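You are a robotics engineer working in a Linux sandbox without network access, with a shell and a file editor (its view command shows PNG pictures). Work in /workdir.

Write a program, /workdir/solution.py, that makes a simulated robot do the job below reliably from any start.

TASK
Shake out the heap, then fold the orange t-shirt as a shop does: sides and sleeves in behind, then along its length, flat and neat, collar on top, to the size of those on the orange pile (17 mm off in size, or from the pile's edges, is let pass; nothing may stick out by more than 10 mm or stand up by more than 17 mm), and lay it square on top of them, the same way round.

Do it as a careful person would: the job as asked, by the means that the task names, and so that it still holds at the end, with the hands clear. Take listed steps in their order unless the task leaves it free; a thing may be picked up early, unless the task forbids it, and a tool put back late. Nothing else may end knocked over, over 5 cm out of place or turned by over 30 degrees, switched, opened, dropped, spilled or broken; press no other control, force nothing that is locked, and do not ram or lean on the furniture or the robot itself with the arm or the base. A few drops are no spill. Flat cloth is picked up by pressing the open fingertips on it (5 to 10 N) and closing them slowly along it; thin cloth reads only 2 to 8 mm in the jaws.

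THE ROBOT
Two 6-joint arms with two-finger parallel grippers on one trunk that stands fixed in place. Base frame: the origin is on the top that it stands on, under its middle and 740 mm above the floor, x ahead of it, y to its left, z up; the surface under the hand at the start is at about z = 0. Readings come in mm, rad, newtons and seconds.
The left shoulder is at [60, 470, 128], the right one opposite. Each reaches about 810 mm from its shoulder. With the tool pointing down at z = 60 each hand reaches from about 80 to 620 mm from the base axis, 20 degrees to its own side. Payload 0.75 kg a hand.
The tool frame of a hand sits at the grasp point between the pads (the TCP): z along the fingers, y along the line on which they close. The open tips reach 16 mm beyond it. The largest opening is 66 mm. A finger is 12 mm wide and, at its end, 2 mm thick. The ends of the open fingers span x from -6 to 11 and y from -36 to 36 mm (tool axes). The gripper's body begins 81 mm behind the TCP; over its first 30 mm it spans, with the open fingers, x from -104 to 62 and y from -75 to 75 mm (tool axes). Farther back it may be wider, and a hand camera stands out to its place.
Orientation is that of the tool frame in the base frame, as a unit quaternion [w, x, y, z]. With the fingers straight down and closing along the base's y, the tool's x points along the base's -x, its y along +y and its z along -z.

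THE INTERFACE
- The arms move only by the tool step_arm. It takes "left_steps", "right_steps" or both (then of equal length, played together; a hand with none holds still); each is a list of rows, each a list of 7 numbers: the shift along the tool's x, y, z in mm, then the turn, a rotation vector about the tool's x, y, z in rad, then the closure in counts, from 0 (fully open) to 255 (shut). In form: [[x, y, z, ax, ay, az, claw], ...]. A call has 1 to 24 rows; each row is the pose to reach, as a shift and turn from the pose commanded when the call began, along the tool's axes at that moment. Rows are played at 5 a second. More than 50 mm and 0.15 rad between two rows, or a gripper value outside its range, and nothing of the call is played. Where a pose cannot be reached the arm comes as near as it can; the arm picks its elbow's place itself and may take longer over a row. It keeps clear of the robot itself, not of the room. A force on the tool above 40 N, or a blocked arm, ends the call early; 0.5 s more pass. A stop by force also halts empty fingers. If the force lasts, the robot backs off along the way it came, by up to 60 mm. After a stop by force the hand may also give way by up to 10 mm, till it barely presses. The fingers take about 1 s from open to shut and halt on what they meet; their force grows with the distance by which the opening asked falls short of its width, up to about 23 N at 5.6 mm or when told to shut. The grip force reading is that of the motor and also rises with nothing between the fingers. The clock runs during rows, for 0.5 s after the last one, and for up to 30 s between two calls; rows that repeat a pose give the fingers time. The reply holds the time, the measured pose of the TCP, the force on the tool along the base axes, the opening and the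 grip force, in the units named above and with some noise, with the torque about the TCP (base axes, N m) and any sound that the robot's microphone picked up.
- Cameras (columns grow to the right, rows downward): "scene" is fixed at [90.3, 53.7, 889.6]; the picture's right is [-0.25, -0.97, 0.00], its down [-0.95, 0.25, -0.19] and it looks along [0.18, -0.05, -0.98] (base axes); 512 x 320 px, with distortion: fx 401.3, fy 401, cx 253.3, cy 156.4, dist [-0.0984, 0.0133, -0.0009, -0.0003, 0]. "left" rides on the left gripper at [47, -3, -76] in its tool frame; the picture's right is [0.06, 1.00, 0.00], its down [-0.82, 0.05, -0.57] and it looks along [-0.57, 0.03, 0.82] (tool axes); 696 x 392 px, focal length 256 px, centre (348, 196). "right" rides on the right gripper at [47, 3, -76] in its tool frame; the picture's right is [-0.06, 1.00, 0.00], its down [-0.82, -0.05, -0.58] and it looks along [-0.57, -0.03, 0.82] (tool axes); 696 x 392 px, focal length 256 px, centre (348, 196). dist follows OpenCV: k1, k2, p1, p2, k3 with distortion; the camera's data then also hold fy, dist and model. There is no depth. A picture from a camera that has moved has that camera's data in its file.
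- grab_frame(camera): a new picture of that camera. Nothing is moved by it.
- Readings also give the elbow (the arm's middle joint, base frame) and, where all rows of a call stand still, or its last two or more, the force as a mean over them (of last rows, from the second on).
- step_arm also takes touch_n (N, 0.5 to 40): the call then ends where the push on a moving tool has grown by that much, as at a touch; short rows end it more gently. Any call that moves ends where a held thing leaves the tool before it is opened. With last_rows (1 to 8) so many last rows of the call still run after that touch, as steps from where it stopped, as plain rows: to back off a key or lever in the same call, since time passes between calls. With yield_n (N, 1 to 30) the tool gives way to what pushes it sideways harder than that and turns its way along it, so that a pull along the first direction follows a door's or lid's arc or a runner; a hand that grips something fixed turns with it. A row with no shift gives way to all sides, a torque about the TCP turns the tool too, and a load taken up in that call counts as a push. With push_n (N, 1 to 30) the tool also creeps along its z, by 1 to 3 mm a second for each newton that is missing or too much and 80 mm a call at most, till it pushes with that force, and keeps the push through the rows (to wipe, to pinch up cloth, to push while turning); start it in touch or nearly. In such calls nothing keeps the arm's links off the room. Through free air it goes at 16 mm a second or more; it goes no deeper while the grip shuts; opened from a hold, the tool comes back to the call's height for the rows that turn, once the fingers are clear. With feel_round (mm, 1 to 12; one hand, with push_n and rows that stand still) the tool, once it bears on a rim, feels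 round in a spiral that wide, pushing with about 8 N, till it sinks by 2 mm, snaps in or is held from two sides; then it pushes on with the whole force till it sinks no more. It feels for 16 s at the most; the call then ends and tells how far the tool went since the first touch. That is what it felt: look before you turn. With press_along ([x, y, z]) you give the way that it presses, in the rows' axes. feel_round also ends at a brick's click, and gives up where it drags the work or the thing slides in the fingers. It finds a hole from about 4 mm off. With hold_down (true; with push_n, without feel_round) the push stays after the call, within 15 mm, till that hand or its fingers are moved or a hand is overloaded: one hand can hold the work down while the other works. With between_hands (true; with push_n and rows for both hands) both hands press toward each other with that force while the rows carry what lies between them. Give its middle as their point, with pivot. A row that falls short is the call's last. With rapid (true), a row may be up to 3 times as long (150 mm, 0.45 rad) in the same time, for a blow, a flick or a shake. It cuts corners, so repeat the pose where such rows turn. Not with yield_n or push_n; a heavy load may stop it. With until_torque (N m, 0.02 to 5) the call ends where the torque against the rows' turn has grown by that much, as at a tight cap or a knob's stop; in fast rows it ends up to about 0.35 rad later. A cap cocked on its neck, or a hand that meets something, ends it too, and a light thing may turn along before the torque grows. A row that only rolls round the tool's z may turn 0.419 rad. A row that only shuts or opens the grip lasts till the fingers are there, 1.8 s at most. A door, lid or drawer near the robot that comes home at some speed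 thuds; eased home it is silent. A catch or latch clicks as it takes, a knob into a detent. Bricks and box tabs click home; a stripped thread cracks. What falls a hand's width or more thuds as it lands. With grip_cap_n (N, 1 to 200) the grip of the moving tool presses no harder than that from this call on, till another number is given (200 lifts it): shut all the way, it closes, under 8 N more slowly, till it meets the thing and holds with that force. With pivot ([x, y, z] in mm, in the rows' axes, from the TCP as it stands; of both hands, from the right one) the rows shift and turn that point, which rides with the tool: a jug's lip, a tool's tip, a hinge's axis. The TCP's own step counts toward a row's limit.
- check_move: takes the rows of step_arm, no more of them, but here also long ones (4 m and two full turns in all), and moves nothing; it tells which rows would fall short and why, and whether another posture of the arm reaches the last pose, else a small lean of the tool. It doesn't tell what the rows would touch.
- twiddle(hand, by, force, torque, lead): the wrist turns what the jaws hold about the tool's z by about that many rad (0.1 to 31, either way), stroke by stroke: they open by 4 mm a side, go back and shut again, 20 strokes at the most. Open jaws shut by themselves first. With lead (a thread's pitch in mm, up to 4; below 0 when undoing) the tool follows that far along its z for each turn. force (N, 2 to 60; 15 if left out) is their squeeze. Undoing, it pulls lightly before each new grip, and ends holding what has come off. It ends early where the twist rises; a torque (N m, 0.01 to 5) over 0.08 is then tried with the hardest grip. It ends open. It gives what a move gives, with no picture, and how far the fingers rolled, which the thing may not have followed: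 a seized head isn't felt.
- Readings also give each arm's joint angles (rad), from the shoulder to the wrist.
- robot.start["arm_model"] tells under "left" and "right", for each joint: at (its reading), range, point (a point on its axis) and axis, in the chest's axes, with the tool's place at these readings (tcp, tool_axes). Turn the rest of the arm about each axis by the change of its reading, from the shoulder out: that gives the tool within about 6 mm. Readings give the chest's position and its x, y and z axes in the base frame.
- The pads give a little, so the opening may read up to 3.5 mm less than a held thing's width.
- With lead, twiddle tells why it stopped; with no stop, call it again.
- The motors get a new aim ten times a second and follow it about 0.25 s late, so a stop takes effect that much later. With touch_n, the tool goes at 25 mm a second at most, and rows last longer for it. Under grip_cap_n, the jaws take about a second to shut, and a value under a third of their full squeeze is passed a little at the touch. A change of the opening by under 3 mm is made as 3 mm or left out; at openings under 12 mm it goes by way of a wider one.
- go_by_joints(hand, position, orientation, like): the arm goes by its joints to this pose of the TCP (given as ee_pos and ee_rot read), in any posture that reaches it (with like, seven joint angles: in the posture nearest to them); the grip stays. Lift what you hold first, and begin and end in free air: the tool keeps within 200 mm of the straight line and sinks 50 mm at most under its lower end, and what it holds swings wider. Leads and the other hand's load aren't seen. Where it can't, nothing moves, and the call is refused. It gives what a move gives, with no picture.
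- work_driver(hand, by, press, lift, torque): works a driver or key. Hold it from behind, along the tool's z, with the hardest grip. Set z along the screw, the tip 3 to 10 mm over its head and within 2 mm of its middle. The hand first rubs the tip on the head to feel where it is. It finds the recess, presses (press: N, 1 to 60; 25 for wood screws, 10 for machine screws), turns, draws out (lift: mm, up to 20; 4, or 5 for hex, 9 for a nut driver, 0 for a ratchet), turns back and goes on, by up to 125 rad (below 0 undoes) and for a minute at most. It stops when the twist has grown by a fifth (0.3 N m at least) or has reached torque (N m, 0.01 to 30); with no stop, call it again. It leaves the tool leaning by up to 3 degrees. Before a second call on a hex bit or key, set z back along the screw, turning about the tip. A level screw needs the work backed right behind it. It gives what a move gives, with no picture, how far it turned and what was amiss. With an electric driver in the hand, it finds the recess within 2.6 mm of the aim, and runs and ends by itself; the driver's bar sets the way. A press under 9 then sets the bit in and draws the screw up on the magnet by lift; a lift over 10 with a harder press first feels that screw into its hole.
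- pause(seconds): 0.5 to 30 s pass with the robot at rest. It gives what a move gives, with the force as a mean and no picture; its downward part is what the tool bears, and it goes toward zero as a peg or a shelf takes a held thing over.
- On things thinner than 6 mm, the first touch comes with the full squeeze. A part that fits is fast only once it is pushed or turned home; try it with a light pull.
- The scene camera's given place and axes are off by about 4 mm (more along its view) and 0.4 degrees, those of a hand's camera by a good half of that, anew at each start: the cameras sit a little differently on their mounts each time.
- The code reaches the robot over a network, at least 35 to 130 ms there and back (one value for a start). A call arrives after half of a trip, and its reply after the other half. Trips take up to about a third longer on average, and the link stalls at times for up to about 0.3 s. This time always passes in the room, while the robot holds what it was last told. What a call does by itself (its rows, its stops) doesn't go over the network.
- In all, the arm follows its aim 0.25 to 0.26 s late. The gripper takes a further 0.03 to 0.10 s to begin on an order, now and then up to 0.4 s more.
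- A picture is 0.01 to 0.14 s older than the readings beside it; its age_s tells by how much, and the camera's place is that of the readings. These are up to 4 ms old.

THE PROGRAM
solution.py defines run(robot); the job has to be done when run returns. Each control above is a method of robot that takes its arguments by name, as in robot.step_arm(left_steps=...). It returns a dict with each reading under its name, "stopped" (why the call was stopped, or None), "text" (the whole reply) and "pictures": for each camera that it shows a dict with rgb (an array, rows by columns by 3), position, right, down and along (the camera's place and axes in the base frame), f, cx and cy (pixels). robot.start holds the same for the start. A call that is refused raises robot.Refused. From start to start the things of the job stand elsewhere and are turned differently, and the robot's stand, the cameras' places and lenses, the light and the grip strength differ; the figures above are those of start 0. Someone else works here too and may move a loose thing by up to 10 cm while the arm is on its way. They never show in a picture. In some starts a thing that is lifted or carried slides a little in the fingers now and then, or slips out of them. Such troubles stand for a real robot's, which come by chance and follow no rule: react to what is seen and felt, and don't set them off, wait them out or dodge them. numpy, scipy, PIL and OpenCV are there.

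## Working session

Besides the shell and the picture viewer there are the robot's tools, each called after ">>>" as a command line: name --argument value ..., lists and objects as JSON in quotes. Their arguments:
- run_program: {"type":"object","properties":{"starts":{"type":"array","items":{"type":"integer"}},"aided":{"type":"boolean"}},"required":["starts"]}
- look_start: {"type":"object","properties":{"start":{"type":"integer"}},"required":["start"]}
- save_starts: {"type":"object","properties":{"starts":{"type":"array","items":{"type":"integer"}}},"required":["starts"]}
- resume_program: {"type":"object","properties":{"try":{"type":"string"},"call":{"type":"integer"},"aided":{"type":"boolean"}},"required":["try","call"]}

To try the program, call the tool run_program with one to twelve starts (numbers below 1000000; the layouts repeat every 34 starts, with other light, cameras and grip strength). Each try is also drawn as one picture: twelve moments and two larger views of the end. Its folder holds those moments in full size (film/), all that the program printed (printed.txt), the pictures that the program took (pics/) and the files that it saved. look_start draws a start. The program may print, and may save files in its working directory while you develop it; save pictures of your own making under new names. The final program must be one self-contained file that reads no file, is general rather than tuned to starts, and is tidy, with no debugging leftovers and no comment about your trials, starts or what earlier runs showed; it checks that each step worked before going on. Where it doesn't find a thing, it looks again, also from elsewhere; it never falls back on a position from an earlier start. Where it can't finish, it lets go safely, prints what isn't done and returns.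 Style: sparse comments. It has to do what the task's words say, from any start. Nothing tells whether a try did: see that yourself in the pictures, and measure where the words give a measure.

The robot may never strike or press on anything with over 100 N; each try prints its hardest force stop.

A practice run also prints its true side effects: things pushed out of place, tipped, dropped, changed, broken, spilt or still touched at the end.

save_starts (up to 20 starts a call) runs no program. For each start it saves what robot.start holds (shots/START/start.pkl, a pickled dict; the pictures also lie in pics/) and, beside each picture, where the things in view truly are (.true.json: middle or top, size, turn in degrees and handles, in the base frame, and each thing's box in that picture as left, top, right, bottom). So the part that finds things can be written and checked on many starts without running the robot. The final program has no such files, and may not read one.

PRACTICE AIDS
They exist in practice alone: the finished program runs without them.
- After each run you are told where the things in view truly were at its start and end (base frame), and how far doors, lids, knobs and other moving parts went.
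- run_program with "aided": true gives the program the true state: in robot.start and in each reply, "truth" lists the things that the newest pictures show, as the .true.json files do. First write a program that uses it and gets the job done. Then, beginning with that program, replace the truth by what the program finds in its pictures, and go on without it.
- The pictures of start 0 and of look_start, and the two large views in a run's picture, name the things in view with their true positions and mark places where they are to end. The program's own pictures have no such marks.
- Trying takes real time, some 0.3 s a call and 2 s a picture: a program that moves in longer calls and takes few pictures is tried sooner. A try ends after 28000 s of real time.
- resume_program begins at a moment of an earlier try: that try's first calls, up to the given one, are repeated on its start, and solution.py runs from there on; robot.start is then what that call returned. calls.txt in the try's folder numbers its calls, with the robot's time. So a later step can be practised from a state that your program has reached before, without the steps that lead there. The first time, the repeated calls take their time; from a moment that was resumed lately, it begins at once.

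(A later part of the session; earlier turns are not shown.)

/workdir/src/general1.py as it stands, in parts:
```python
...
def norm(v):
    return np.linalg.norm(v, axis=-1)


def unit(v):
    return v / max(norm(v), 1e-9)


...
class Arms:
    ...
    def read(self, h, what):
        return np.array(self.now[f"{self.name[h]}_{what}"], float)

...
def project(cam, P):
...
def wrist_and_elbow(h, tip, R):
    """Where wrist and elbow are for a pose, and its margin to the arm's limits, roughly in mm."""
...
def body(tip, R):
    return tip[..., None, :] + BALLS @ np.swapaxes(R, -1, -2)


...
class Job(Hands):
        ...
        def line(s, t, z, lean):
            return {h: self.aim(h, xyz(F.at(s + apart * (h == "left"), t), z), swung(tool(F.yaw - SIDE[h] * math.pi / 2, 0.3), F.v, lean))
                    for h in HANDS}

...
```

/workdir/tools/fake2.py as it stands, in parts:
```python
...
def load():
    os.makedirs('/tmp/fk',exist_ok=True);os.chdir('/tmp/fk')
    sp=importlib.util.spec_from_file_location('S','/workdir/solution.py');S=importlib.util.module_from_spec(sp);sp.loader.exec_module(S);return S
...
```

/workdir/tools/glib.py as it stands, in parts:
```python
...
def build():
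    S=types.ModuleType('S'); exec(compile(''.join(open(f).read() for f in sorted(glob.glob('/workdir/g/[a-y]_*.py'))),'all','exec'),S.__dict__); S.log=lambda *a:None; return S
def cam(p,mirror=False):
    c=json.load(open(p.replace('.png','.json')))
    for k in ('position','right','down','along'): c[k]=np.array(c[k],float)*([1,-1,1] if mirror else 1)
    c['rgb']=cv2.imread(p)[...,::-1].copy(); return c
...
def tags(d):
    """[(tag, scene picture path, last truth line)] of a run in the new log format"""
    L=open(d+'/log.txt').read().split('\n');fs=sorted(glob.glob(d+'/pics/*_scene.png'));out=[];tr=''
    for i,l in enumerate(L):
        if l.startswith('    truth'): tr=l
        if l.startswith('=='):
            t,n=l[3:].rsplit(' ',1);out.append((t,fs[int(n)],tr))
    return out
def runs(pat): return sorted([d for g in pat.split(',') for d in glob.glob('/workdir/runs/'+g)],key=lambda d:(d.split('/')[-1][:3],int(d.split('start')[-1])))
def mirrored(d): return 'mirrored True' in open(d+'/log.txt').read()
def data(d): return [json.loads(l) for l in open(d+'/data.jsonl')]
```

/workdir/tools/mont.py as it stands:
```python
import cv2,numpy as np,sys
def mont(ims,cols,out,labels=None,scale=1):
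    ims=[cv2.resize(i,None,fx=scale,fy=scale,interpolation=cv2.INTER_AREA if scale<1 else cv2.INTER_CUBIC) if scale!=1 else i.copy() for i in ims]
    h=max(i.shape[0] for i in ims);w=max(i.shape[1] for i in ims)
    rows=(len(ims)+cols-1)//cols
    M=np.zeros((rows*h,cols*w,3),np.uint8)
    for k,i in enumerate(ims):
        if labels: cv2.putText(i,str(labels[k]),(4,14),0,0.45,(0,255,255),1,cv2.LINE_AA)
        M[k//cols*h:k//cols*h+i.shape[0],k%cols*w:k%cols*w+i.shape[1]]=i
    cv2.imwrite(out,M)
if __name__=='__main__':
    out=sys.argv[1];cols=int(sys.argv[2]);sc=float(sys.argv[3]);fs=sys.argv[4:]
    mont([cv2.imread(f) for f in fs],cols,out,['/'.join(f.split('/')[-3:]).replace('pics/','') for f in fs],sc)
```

```bash
cd /workdir && cat > /tmp/f.py <<'E'
import sys;sys.path.insert(0,'/workdir/tools')
import glib,numpy as np
S=glib.build()
np.set_printoptions(precision=2,suppress=True,linewidth=200)
for d in glib.runs('016_*'):
    L=open(d+'/log.txt').read().split('\n');D=glib.data(d);k=-1
    P=None
    for l in L:
        if l.startswith('[t='):k+=1;last=l
        if l.startswith('    !') and 'stops so far' not in l:
            print(d[-7:],last[:160]);print('    ',l[6:170])
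    # pile moves
    prev=None
    for r in D:
        p=[t for t in (r.get('truth') or []) if t['name'].startswith('folded') and t['centre'][2]>30]
        if p:
            c=np.array(p[0]['centre'][:2])
            if prev is not None and np.linalg.norm(c-prev)>2.5: print(d[-7:],'PILE MOVED',c-prev,'t',r['time'],{h:np.round(r['cmd'][h][0]) for h in r['cmd']})
            prev=c
E
python3 /tmp/f.py
```

```text
start35 [t=175.2 r=3357] 9r  | r [230,5,30] e[66,-3,77] op 6.9 F[7,7,0]
     left hand out of reach, approached as far as the arm can: row 6 (row 6: joint 6 at its end (1 is at the shoulder); short by 4.0 mm and 0.017 rad)
start35 [t=178.2 r=3398] 6r  | l [210,-62,150] e[-11,7,-41] op 65.7 F[1,-9,1] | r [296,2,150] e[3,-5,35] op 66.0 F[2,3,3]
     stopped in row 6 (right hand): the force on the tool passed its limit at 40 N (the readings are from after the stop) (hand on the other arm); the commanded pose is 
start36 [t=137.4 r=2605] 22r  | l [-69,-157,96] e[190,284,111] op 66.1 F[-2,6,-3] | r [-83,-317,96] e[226,-99,108] op 66.1 F[2,2,6]
     right hand out of reach, approached as far as the arm can: row 11 (row 11: the arm can't take that pose from this posture; short by 24.0 mm and 0.035 rad)
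start36 [t=138.3 r=2607] 8r  | l [-69,-157,96] e[167,250,97] op 66.1 F[-1,6,-2] | r [-83,-317,96] e[222,-98,107] op 66.1 F[1,2,5]
     right hand out of reach, approached as far as the arm can: row 1 (row 1: the arm can't take that pose from this posture; short by 30.0 mm and 0.052 rad)
start37 [t=167.2 r=3138] 24r  | l [225,134,310] e[-28,55,-1] op 1.7 F[1,-8,3] | r [88,44,310] e[270,88,-27] op 6.5 F[5,12,1]
     right hand out of reach, approached as far as the arm can: row 5 (row 5: joint 6 at its end (1 is at the shoulder); short by 4.0 mm and 0.035 rad)
start37 [t=167.9 r=3160] 22r  | l [213,80,310] e[-16,107,0] op 1.7 F[1,-8,4] | r [44,65,310] e[313,67,-25] op 6.3 F[7,11,2]
     right hand out of reach, approached as far as the arm can: row 1 (row 1: joint 6 at its end (1 is at the shoulder); short by 4.0 mm and 0.052 rad)
start37 [t=168.9 r=3187] 4r  | l [346,141,310] e[-114,38,5] op 1.7 F[0,5,-4] | r [493,82,300] e[-133,46,-16] op 6.3 F[3,3,-3]
     right hand out of reach, approached as far as the arm can: row 1 (row 1: joint 6 at its end (1 is at the shoulder); short by 32.0 mm and 0.07 rad)
start37 PILE MOVED [  1. -36.] t 63.0 {'left': array([ -9., 220.,  24.]), 'right': array([ 166., -103.,   26.])}
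start37 PILE MOVED [ 0. -5.] t 64.2 {'left': array([ -9., 220., 114.]), 'right': array([ 166., -103.,  116.])}
start38 PILE MOVED [-10. -27.] t 88.2 {'left': array([ -6., 313., 107.]), 'right': array([ 122., -121.,  102.])}
start41 [t=14.9 r=36] 20r  | l [134,239,24] e[4,-2,5] op 43.9 F[1,0,3] | r [-3,80,24] e[4,-3,20] op 43.9 F[1,-15,1]
     left hand out of reach, approached as far as the arm can: row 20 (row 20: the arm would meet the robot's body; short by 23.0 mm and 0.0 rad)
start41 [t=15.9 r=38] 1r  | l [134,239,24] e[4,-2,4] op 43.9 F[0,0,4] | r [-3,80,24] e[4,-1,15] op 43.9 F[0,4,5]
     left hand out of reach, approached as far as the arm can: row 1 (row 1: the arm would meet the robot's body; short by 15.0 mm and 0.017 rad)
start41 [t=18.1 r=63] 6r  | l [134,239,150] e[1,1,-105] op 65.9 F[0,0,4] | r [1,80,150] e[7,8,-113] op 64.8 F[1,-6,-5]
     stopped in row 6 (left hand): the force on the tool passed its limit at 40 N (the readings are from after the stop) (hand on the robot's body); the commanded pose i
start41 [t=18.9 r=77] 17r  | l [300,530,250] e[-157,-274,-197] op 65.9 F[4,-6,-1] | r [300,-530,250] e[-268,603,-213] op 63.0 F[8,37,-5]
     left hand out of reach, approached as far as the arm can: row 1 (row 1: the arm would meet the robot's body; short by 14.0 mm and 0.017 rad)
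start41 [t=19.7 r=88] 16r  | l [300,530,250] e[-156,-272,-196] op 65.9 F[0,2,1] | r [300,-530,250] e[-261,596,-206] op 65.9 F[2,-10,0]
     left hand out of reach, approached as far as the arm can: row 2 (row 2: the arm would meet the robot's body; short by 5.0 mm and 0.0 rad)
start41 [t=19.7 r=88] 16r  | l [300,530,250] e[-156,-272,-196] op 65.9 F[0,2,1] | r [300,-530,250] e[-261,596,-206] op 65.9 F[2,-10,0]
     stopped in row 2 (left hand): the force on the tool passed its limit at 45 N (the readings are from after the stop) (hand on the robot's body); the commanded pose i
start41 [t=99.8 r=2210] 2r  | l [165,397,1] e[13,-2,17] op 7.2 F[-1,-3,4] | r [80,113,2] e[-3,11,15] op 4.3 F[1,4,5]
     right hand out of reach, approached as far as the arm can: row 2 (row 2: the arm would meet the robot's body; short by 14.0 mm and 0.087 rad)
start41 [t=100.5 r=2234] 2r  | l [165,397,1] e[13,-2,17] op 7.2 F[1,-3,4] | r [80,113,2] e[-3,11,15] op 4.3 F[1,4,6]
     right hand out of reach, approached as far as the arm can: row 1 (row 1: the arm would meet the robot's body; short by 11.0 mm and 0.052 rad)
start41 [t=102.4 r=2297] 9r  | l [382,357,300] e[-130,26,-179] op 0.0 F[-1,1,-1] | r [284,75,300] e[-135,30,-200] op 4.3 F[0,-1,-1]
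     stopped in row 4 (right hand): the held thing left the tool; the commanded pose is now the measured one
start41 [t=103.6 r=2336] 8r  | l [82,442,30] e[85,-28,44] op 0.0 F[6,-2,2] | r [-22,162,30] e[73,-27,33] op 4.3 F[1,-13,-1]
     right hand out of reach, approached as far as the arm can: row 3 (row 3: the arm would meet the robot's body; short by 16.0 mm and 0.0 rad)
start41 [t=106.1 r=2365] 6r  | l [167,414,150] e[15,-6,-75] op 50.8 F[2,0,2] | r [46,139,150] e[4,-1,-87] op 65.9 F[0,-5,0]
     stopped in row 3 (right hand): the force on the tool passed its limit at 54 N (the readings are from after the stop) (hand on the robot's body); the commanded pose 
start45 [t=152.1 r=2872] 23r  | l [340,-19,33] e[15,42,86] op 56.9 F[6,-7,2] | r [185,15,33] e[18,-41,83] op 57.1 F[-1,4,0]
     stopped in row 21 (left hand): the force on the tool passed its limit at 52 N (the readings are from after the stop) (hand on the other arm); the commanded pose is 
start45 [t=153.3 r=2874] 3r  | l [340,-19,33] e[25,32,46] op 56.9 F[6,-6,1] | r [185,15,33] e[19,-43,39] op 56.9 F[-2,0,-6]
     stopped in row 3 (left hand): the force on the tool passed its limit at 47 N (the readings are from after the stop) (hand on the other arm); the commanded pose is n
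start45 PILE MOVED [-2. -4.] t 72.0 {'left': array([540., 179.,  40.]), 'right': array([336., -88.,  40.])}
start45 PILE MOVED [ 0. -5.] t 84.6 {'left': array([239., 342.,  11.]), 'right': array([180., -84.,  18.])}
start46 [t=23.5 r=146] 17r ['push_n'] | l [227,178,13] e[2,-2,-11] op 25.1 F[-1,2,0] | r [120,-16,13] e[0,8,-10] op 21.8 F[-2,-2,1]
     stopped in row 11 (right hand): the held thing left the tool; the commanded pose is now the measured one
start46 PILE MOVED [2. 2.] t 181.2 {'left': array([ 439., -185.,   75.]), 'right': array([ 417., -325.,   78.])}
start58 [t=134.6 r=2508] 17r  | l [62,62,62] e[21,-70,74] op 4.1 F[0,-10,2] | r [216,123,62] e[22,-74,89] op 3.7 F[0,0,2]
     left hand out of reach, approached as far as the arm can: row 8 (row 8: the arm would meet the robot's body; short by 5.0 mm and 0.052 rad)
start58 [t=135.5 r=2534] 4r  | l [62,62,62] e[21,-70,74] op 4.1 F[1,-8,0] | r [216,123,62] e[18,-57,71] op 3.7 F[0,1,3]
     left hand out of reach, approached as far as the arm can: row 1 (row 1: the arm would meet the robot's body; short by 28.0 mm and 0.122 rad)
start58 [t=140.1 r=2708] 8r  | l [9,53,30] e[2,-3,21] op 4.1 F[2,2,6] | r [154,131,30] e[12,-5,9] op 3.4 F[1,0,3]
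     left hand out of reach, approached as far as the arm can: row 8 (row 8: the arm would meet the robot's body; short by 5.0 mm and 0.0 rad)
start58 [t=149.2 r=2985] 16r  | l [300,530,250] e[-281,-464,-107] op 66.0 F[0,6,-1] | r [300,-530,250] e[-132,632,-110] op 66.0 F[1,-6,1]
     stopped in row 3 (right hand): the force on the tool passed its limit at 40 N (the readings are from after the stop) (hand on the other arm); the commanded pose is 
start64 PILE MOVED [ 9. -2.] t 169.7 {'left': array([ 426., -182.,   75.]), 'right': array([ 444., -316.,   75.])}
start64 PILE MOVED [-1. 11.] t 191.2 {'left': array([300., 530., 250.]), 'right': array([ 338., -431.,   72.])}
start67 [t=88.9 r=1972] 4r  | l [147,362,9] e[1,-24,-4] op 34.4 F[3,-4,0] | r [149,-93,10] e[3,32,3] op 33.8 F[-1,-6,2]
     left hand out of reach, approached as far as the arm can: row 4 (row 4: the arm would meet the robot's body; short by 5.0 mm and 0.035 rad)
start67 [t=88.9 r=1972] 4r  | l [147,362,9] e[1,-24,-4] op 34.4 F[3,-4,0] | r [149,-93,10] e[3,32,3] op 33.8 F[-1,-6,2]
     stopped in row 4 (left hand): the arm was blocked (arm near the robot's body); the commanded pose is now the measured one
start67 [t=162.1 r=2988] 9r  | l [323,194,310] e[7,-80,-174] op 0.0 F[-8,10,-3] | r [138,178,310] e[12,-76,-169] op 6.1 F[0,8,3]
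     stopped in row 4 (left hand): the held thing left the tool; the commanded pose is now the measured one
start68 [t=18.0 r=130] 17r ['push_n'] | l [203,106,13] e[2,-7,-9] op 35.6 F[0,-1,0] | r [388,-18,13] e[-3,0,-12] op 37.4 F[-4,-4,-1]
     stopped in row 9 (right hand): the held thing left the tool; the commanded pose is now the measured one
```

```bash
cd /workdir && cat > /tmp/f.py <<'E'
import sys;sys.path.insert(0,'/workdir/tools')
import glib,numpy as np
from scipy.spatial.transform import Rotation as Ro
S=glib.build()
np.set_printoptions(precision=2,suppress=True,linewidth=200)
def pose(r,h,mir):
    real={'left':'right','right':'left'}[h] if mir else h;m=np.array([1,-1 if mir else 1,1.])
    R=Ro.from_quat(np.roll(r[real+'_ee_rot'],-1)).as_matrix()*np.outer(m,m)
    return np.array(r[real+'_ee_pos'])*m+16*R[:,2],R,r[real+'_joint angles'],np.array(r[real+'_elbow'])*m
for n,t,hs in ((41,14.9,'r'),(41,15.9,'r'),(41,18.1,'r'),(41,99.8,'l'),(41,103.6,'l'),(41,106.1,'lr'),(58,134.6,'l'),(58,135.5,'l'),(58,140.1,'l'),(67,88.9,'l'),(36,137.4,'r'),(36,138.3,'r'),(45,152.1,'lr'),(45,153.3,'lr'),(37,167.2,'r')):
    d=f'/workdir/runs/016_start{n}';r=[r for r in glib.data(d) if abs(r['time']-t)<0.06][0];mir=glib.mirrored(d);PP=[]
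    for h in hs:
        h={'l':'left','r':'right'}[h];tip,R,q,el=pose(r,h,mir);PP.append((tip,R))
        w,e,slack=S.wrist_and_elbow(h,tip,R)
        arm=w+(e-w)*S.vec(0.2,0.4,0.6)[:,None];C=np.concatenate([S.body(tip,R),arm]);rad=np.append(S.RADII,(36,36,36))
        up=S.unit(S.MAST_TOP);flat,z=C[:,:2],C[:,2]
        print(n,t,h,'tip',tip.round(),'z',R[:,2],'x',R[:,0],'q',q,'wrist',w.round(),'slack',round(slack),'elbow err',(e-el).round())
        print('    mast',(S.norm(C-(C@up)[:,None]*up)-22-rad).round(),'foot',(np.hypot((S.norm(flat)-45).clip(0),(z-50).clip(0))-rad).round())
        print('    base',(np.hypot((S.norm(flat-S.SHOULDER[h][:2])-68).clip(0),(z-190).clip(0))-rad).round())
    if len(PP)==2: print('   gap',S.gap(*PP))
E
python3 /tmp/f.py; python3 - <<'E'
import pickle,json
s=pickle.load(open('/workdir/shots/0/start.pkl','rb'))
print(json.dumps(s['arm_model']['left'])[:1500])
E
```

```text
41 14.9 right tip [ 1. 78. 44.] z [-0.17 -0.08 -0.98] x [-0.91 -0.38  0.18] q [1.611, 0.86, 0.0, 0.784, 0.169, 1.571, 1.204] wrist [ 37.  95. 257.] slack 22 elbow err [0. 0. 0.]
    mast [ 97.  36. 123.  26.  41.  54.  64.  40.  40.  71.] foot [117.  83. 116.  80.  81. 129. 170. 175. 179. 189.]
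    base [521. 417. 496. 454. 451. 455. 458. 408. 349. 292.]
41 15.9 right tip [ 1. 80. 39.] z [-0.17 -0.08 -0.98] x [-0.91 -0.38  0.19] q [1.609, 0.869, 0.0, 0.784, 0.176, 1.559, 1.201] wrist [ 38.  96. 251.] slack 22 elbow err [-0.  0.  0.]
    mast [ 98.  36. 123.  27.  42.  55.  64.  40.  39.  70.] foot [115.  78. 114.  75.  77. 125. 166. 171. 175. 186.]
    base [522. 418. 498. 456. 452. 456. 458. 408. 350. 292.]
41 18.1 right tip [ 8. 87. 37.] z [-0.19 -0.03 -0.98] x [-0.9  -0.39  0.18] q [1.592, 0.85, 0.0, 0.826, 0.188, 1.487, 1.169] wrist [ 48.  93. 250.] slack 26 elbow err [ 0. -0.  0.]
    mast [102.  44. 131.  31.  47.  60.  69.  47.  48.  78.] foot [117.  75. 119.  74.  77. 124. 164. 170. 177. 189.]
    base [523. 420. 501. 457. 453. 455. 455. 405. 347. 290.]
41 99.8 left tip [178. 395.  19.] z [-0.14  0.03 -0.99] x [ 0.38  0.92 -0.02] q [0.501, -0.386, 0.0, 2.669, 0.047, 0.997, -1.487] wrist [208. 389. 233.] slack 9 elbow err [-0. -0.  0.]
    mast [411. 402. 320. 440. 387. 394. 397. 408. 414. 423.] foot [384. 380. 297. 413. 362. 378. 392. 420. 447. 478.]
    base [119.  11.  92.  61.  48.  55.  66.  63.  85. 124.]
41 103.6 left tip [167. 414.  74.] z [-0.15  0.05 -0.99] x [ 0.38  0.92 -0.01] q [0.445, -0.592, 0.0, 2.587, 0.023, 1.309, -1.527] wrist [200. 403. 287.] slack 32 elbow err [ 0. -0.  0.]
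    mast [425. 418. 335. 455. 402. 408. 411. 418. 422. 432.] foot [405. 407. 325. 435. 388. 407. 426. 448. 469. 496.]
    base [103.  -5.  73.  48.  32.  55.  86.  90. 110. 135.]
41 106.1 left tip [182. 408.  75.] z [-0.08  0.02 -1.  ] x [ 0.37  0.93 -0.01] q [0.449, -0.606, 0.0, 2.581, 0.014, 1.244, -1.513] wrist [199. 403. 291.] slack 34 elbow err [ 0. -0. -0.]
    mast [428. 417. 336. 456. 403. 409. 410. 418. 422. 432.] foot [408. 406. 326. 436. 389. 408. 427. 450. 471. 497.]
    base [111.   1.  80.  55.  39.  59.  88.  92. 112. 135.]
41 106.1 right tip [ 50. 138.  63.] z [ 0.    0.31 -0.95] x [-0.33 -0.9  -0.3 ] q [1.592, 0.73, 0.0, 0.986, -0.012, 1.11, 0.356] wrist [ 49.  71. 269.] slack 43 elbow err [0. 0. 1.]
    mast [ 81. 114. 163.  51.  69.  65.  58.  48.  60.  96.] foot [124. 122. 183.  79. 104. 143. 179. 192. 202. 220.]
    base [504. 468. 553. 449. 463. 448. 435. 387. 331. 277.]
   gap 125.17056277247465
58 134.6 left tip [ 84.  -7. 136.] z [ 0.1  -0.04 -0.99] x [0.95 0.29 0.09] q [1.566, 0.398, 0.0, 1.278, -0.101, 1.429, -1.274] wrist [ 62.   1. 351.] slack 83 elbow err [-0.  0. -0.]
    mast [104.  72.   4. 112.  60.  65.  65.  88. 122. 167.] foot [187. 174. 168. 176. 167. 216. 257. 274. 290. 315.]
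    base [441. 335. 411. 376. 370. 379. 388. 344. 295. 250.]
58 135.5 left tip [ 84.  -7. 136.] z [ 0.1  -0.04 -0.99] x [0.95 0.29 0.08] q [1.566, 0.396, 0.0, 1.279, -0.101, 1.429, -1.272] wrist [ 63.   1. 350.] slack 83 elbow err [-0.  0. -0.]
    mast [104.  72.   4. 112.  60.  65.  66.  88. 122. 167.] foot [187. 174. 168. 176. 167. 216. 257. 274. 290. 315.]
    base [440. 334. 411. 376. 370. 379. 388. 344. 295. 249.]
58 140.1 left tip [11. 50. 51.] z [ 0.   -0.27 -0.96] x [ 0.95  0.29 -0.08] q [1.705, 0.168, 0.0, 1.944, -0.056, 0.763, -1.098] wrist [ 11. 108. 259.] slack 102 elbow err [0. 0. 0.]
    mast [ 24.  88.  18.  71.  31.  48.  59. 118. 170. 222.] foot [101. 106. 101.  86.  83. 133. 175. 230. 282. 336.]
    base [352. 256. 339. 290. 283. 271. 262. 230. 199. 181.]
67 88.9 left tip [148. 339.   5.] z [ 0.05  0.09 -1.  ] x [0.11 0.99 0.09] q [1.094, -0.34, 0.0, 2.691, -0.112, 0.852, -0.51] wrist [138. 320. 220.] slack 3 elbow err [-0. -0. -0.]
    mast [345. 308. 244. 359. 305. 305. 301. 337. 368. 400.] foot [318. 286. 219. 334. 281. 292. 304. 358. 407. 458.]
    base [112.  48. 142.  42.  56.  59.  62.  57.  79. 120.]
36 137.4 right tip [ 142. -416.  204.] z [ 0.34  0.17 -0.92] x [-0.25 -0.93 -0.27] q [1.133, -1.208, 0.0, 2.393, -0.241, 1.637, -0.195] wrist [  68. -453.  403.] slack 86 elbow err [1. 0. 1.]
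    mast [388. 457. 358. 449. 404. 409. 411. 460. 504. 550.] foot [425. 490. 413. 471. 442. 473. 500. 531. 559. 592.]
    base [ 80. 113. 129.  72.  85. 131. 169. 155. 134. 130.]
36 138.3 right tip [ 139. -415.  203.] z [ 0.35  0.18 -0.92] x [-0.24 -0.93 -0.27] q [1.344, -1.213, 0.0, 2.398, -0.304, 1.688, -0.014] wrist [  64. -453.  402.] slack 84 elbow err [ 0. -1. -0.]
    mast [387. 455. 355. 447. 402. 408. 409. 465. 514. 564.] foot [424. 487. 410. 470. 440. 471. 498. 534. 566. 602.]
    base [ 79. 112. 127.  70.  83. 130. 168. 153. 133. 129.]
45 152.1 left tip [354.  23. 118.] z [ 0.43  0.18 -0.89] x [ 0.87 -0.35  0.35] q [1.176, 0.639, 0.0, 1.012, -0.482, 1.497, -2.253] wrist [262. -15. 310.] slack 46 elbow err [ 0. -0. -0.]
    mast [287. 321. 223. 338. 280. 268. 254. 243. 234. 238.] foot [272. 313. 213. 323. 272. 283. 295. 294. 295. 303.]
    base [477. 403. 379. 467. 421. 425. 429. 381. 326. 273.]
45 152.1 right tip [202. -26. 116.] z [ 0.48  0.1  -0.87] x [-0.84  0.33 -0.43] q [1.48, 0.283, 0.0, 1.613, -0.543, 1.147, 1.995] wrist [ 98. -46. 304.] slack 142 elbow err [-0.  1.  1.]
    mast [161. 150. 223. 111. 128. 114.  98. 129. 165. 208.] foot [190. 168. 245. 132. 160. 189. 218. 253. 287. 327.]
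    base [407. 299. 347. 360. 334. 332. 331. 293. 251. 217.]
   gap 20.49546236979036
45 153.3 left tip [365.  13.  79.] z [ 0.44  0.21 -0.87] x [ 0.84 -0.44  0.32] q [1.176, 0.75, 0.0, 0.956, -0.517, 1.48, -2.325] wrist [269. -33. 267.] slack 40 elbow err [0. 0. 0.]
    mast [284. 323. 225. 338. 280. 268. 253. 240. 228. 229.] foot [257. 303. 201. 312. 258. 262. 269. 266. 265. 274.]
    base [490. 422. 389. 485. 436. 438. 439. 390. 334. 279.]
45 153.3 right tip [204. -28.  72.] z [ 0.49  0.06 -0.87] x [-0.81  0.41 -0.42] q [1.48, 0.356, 0.0, 1.66, -0.572, 1.082, 2.155] wrist [ 99. -41. 260.] slack 149 elbow err [-1. -1. -0.]
    mast [158. 137. 214. 104. 120. 106.  89. 119. 153. 195.] foot [160. 131. 213.  97. 124. 149. 175. 216. 255. 300.]
    base [407. 302. 337. 365. 335. 329. 325. 287. 246. 213.]
   gap 19.861223716815744
37 167.2 right tip [358. 132. 283.] z [ 0.28  0.9  -0.34] x [0.76 0.01 0.66] q [1.044, 0.405, 0.0, 1.246, 0.661, 0.344, -3.054] wrist [297. -62. 357.] slack -30 elbow err [-0. -0.  0.]
    mast [365. 320. 267. 378. 322. 311. 302. 295. 290. 294.] foot [370. 377. 285. 408. 352. 354. 357. 360. 363. 374.]
    base [482. 512. 451. 524. 470. 431. 393. 348. 298. 252.]
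{"at": [0.66794, -0.03979, 0.0, 1.5708, 0.0, 1.62124, 0.66724], "range": [[-3.05433, 3.05433], [-1.81514, 1.22173], [0.0, 0.0], [0.03491, 3.10669], [-3.05433, 3.05433], [-1.8326, 2.19911], [-3.05433, 3.05433]], "point": [[60.0, 470.0, -48.0], [60.0, 470.0, 0.0], [60.0, 470.0, 0.0], [97.4, 440.5, 302.2], [254.3, 316.7, 310.1], [332.7, 254.9, 314.1], [331.8, 255.6, 209.3]], "axis": [[0.0, 0.0, -1.0], [0.6194, 0.7851, 0.0], [0.0, 0.0, 0.0], [0.6194, 0.7851, 0.0], [-0.7845, 0.6189, -0.0397], [0.6194, 0.7851, 0.0001], [0.0083, -0.0067, 0.9999]], "slides": [false, false, false, false, false, false, false], "tcp": [331.1, 256.2, 114.3], "tool_axes": [[-1.0, -0.0001, 0.0075], [-0.0001, 1.0, 0.0067], [-0.0075, 0.0067, -0.9999]]}
```

View /workdir/runs/016_start45/film.png

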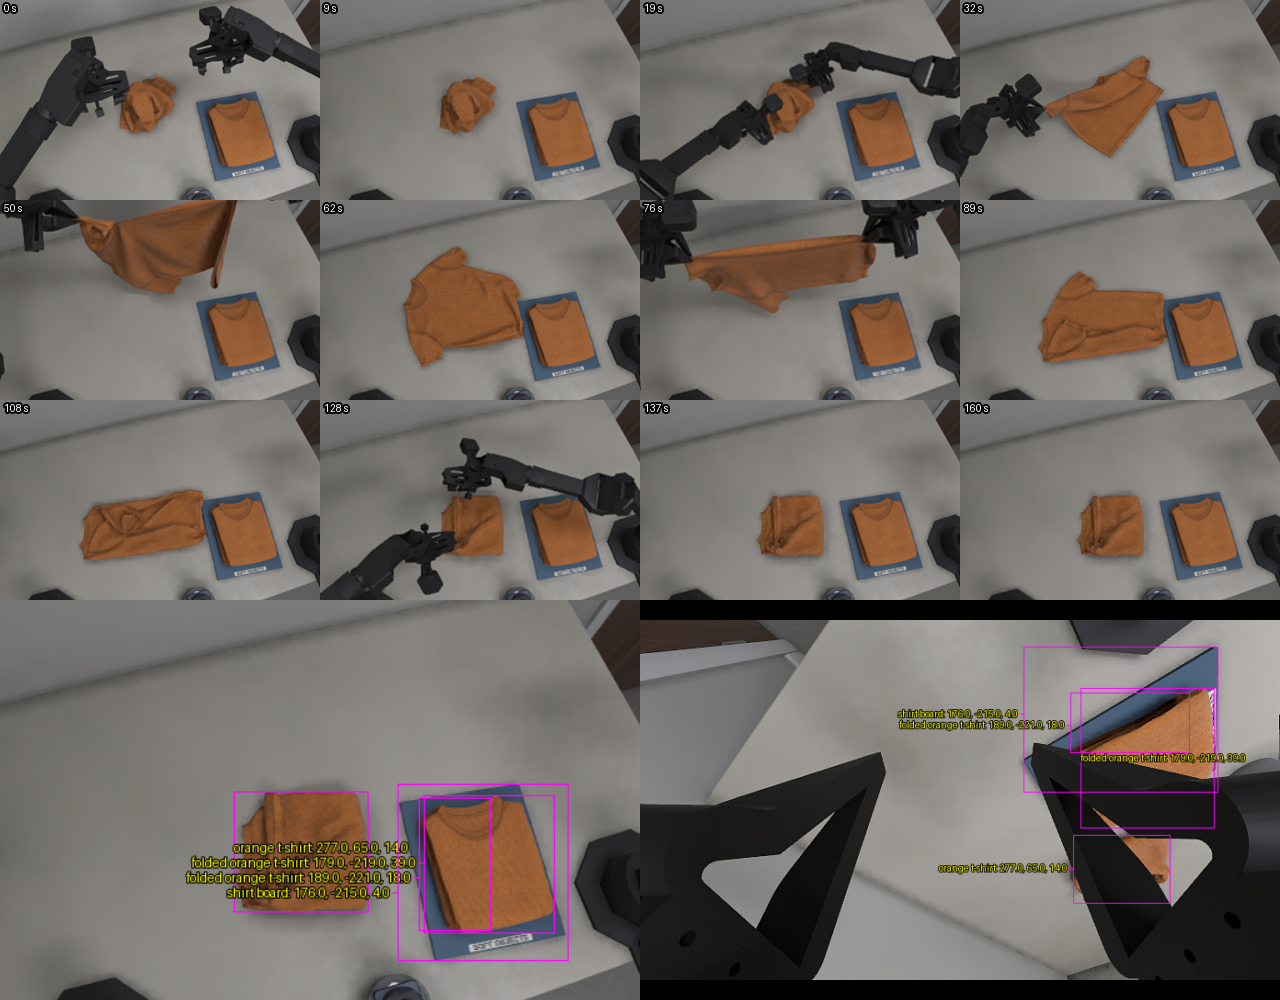

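```bash
cd /workdir && cat > tools/balls.py <<'E'
import sys;sys.path.insert(0,'/workdir/tools')
import glib,numpy as np,cv2,glob,pickle
from mont import mont
from scipy.spatial.transform import Rotation as Ro
S=glib.build()
def pose(r,h):
    R=Ro.from_quat(np.roll(r[h+'_ee_rot'],-1)).as_matrix();return np.array(r[h+'_ee_pos'])+16*R[:,2],R
def state(d,f):
    k=int(f.split('/')[-1][:3]);calls=[l.split() for l in open(d+'/calls.txt')]
    t=float(calls[min(k,len(calls))-1][1])
    return k,calls
def crop(c,tip,R,sc):
    im=cv2.resize(c['rgb'][...,::-1].copy(),None,fx=sc,fy=sc,interpolation=cv2.INTER_CUBIC)
    im=(255*(im/255.)**0.55).astype(np.uint8)
    B=S.body(tip,R);uv=S.project(c,B)*sc
    for p,b,r in zip(uv,B,S.RADII): cv2.circle(im,tuple(int(v) for v in p),int(r*c['f']*sc/((b-c['position'])@c['along'])),(0,255,0),1)
    o=tip-150*R[:,2]
    for a,col in ((0,(0,0,255)),(1,(255,0,0))):
        p,q=S.project(c,np.array([o,o+100*R[:,a]]))*sc;cv2.line(im,tuple(int(v) for v in p),tuple(int(v) for v in q),col,1)
    m=S.project(c,o)*sc;W=int(230*c['f']*sc/((o-c['position'])@c['along']))
    if not(0<m[0]<im.shape[1] and 0<m[1]<im.shape[0]):return None
    return cv2.resize(cv2.getRectSubPix(im,(2*W,2*W),tuple(float(v) for v in m)),(480,480))
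ims=[]
for n,tg in ((68,'hung'),(38,'hung'),(39,'hung'),(46,'dragged'),(68,'landed'),(39,'dragged'),(38,'landed')):
    d=f'/workdir/runs/016_start{n}';L=open(d+'/log.txt').read().split('\n');D=glib.data(d);k=-1
    for l in L:
        if l.startswith('[t='):k+=1
        if l.startswith('== '+tg):break
    f=[x for x in glib.tags(d) if x[0]==tg][0][1]
    for h in('left','right'):
        im=crop(glib.cam(f),*pose(D[k],h),3)
        if im is not None: ims.append(im)
mont(ims[:12],4,'/workdir/view/a.png')
E
python3 tools/balls.py
```

```text
(no output)
```

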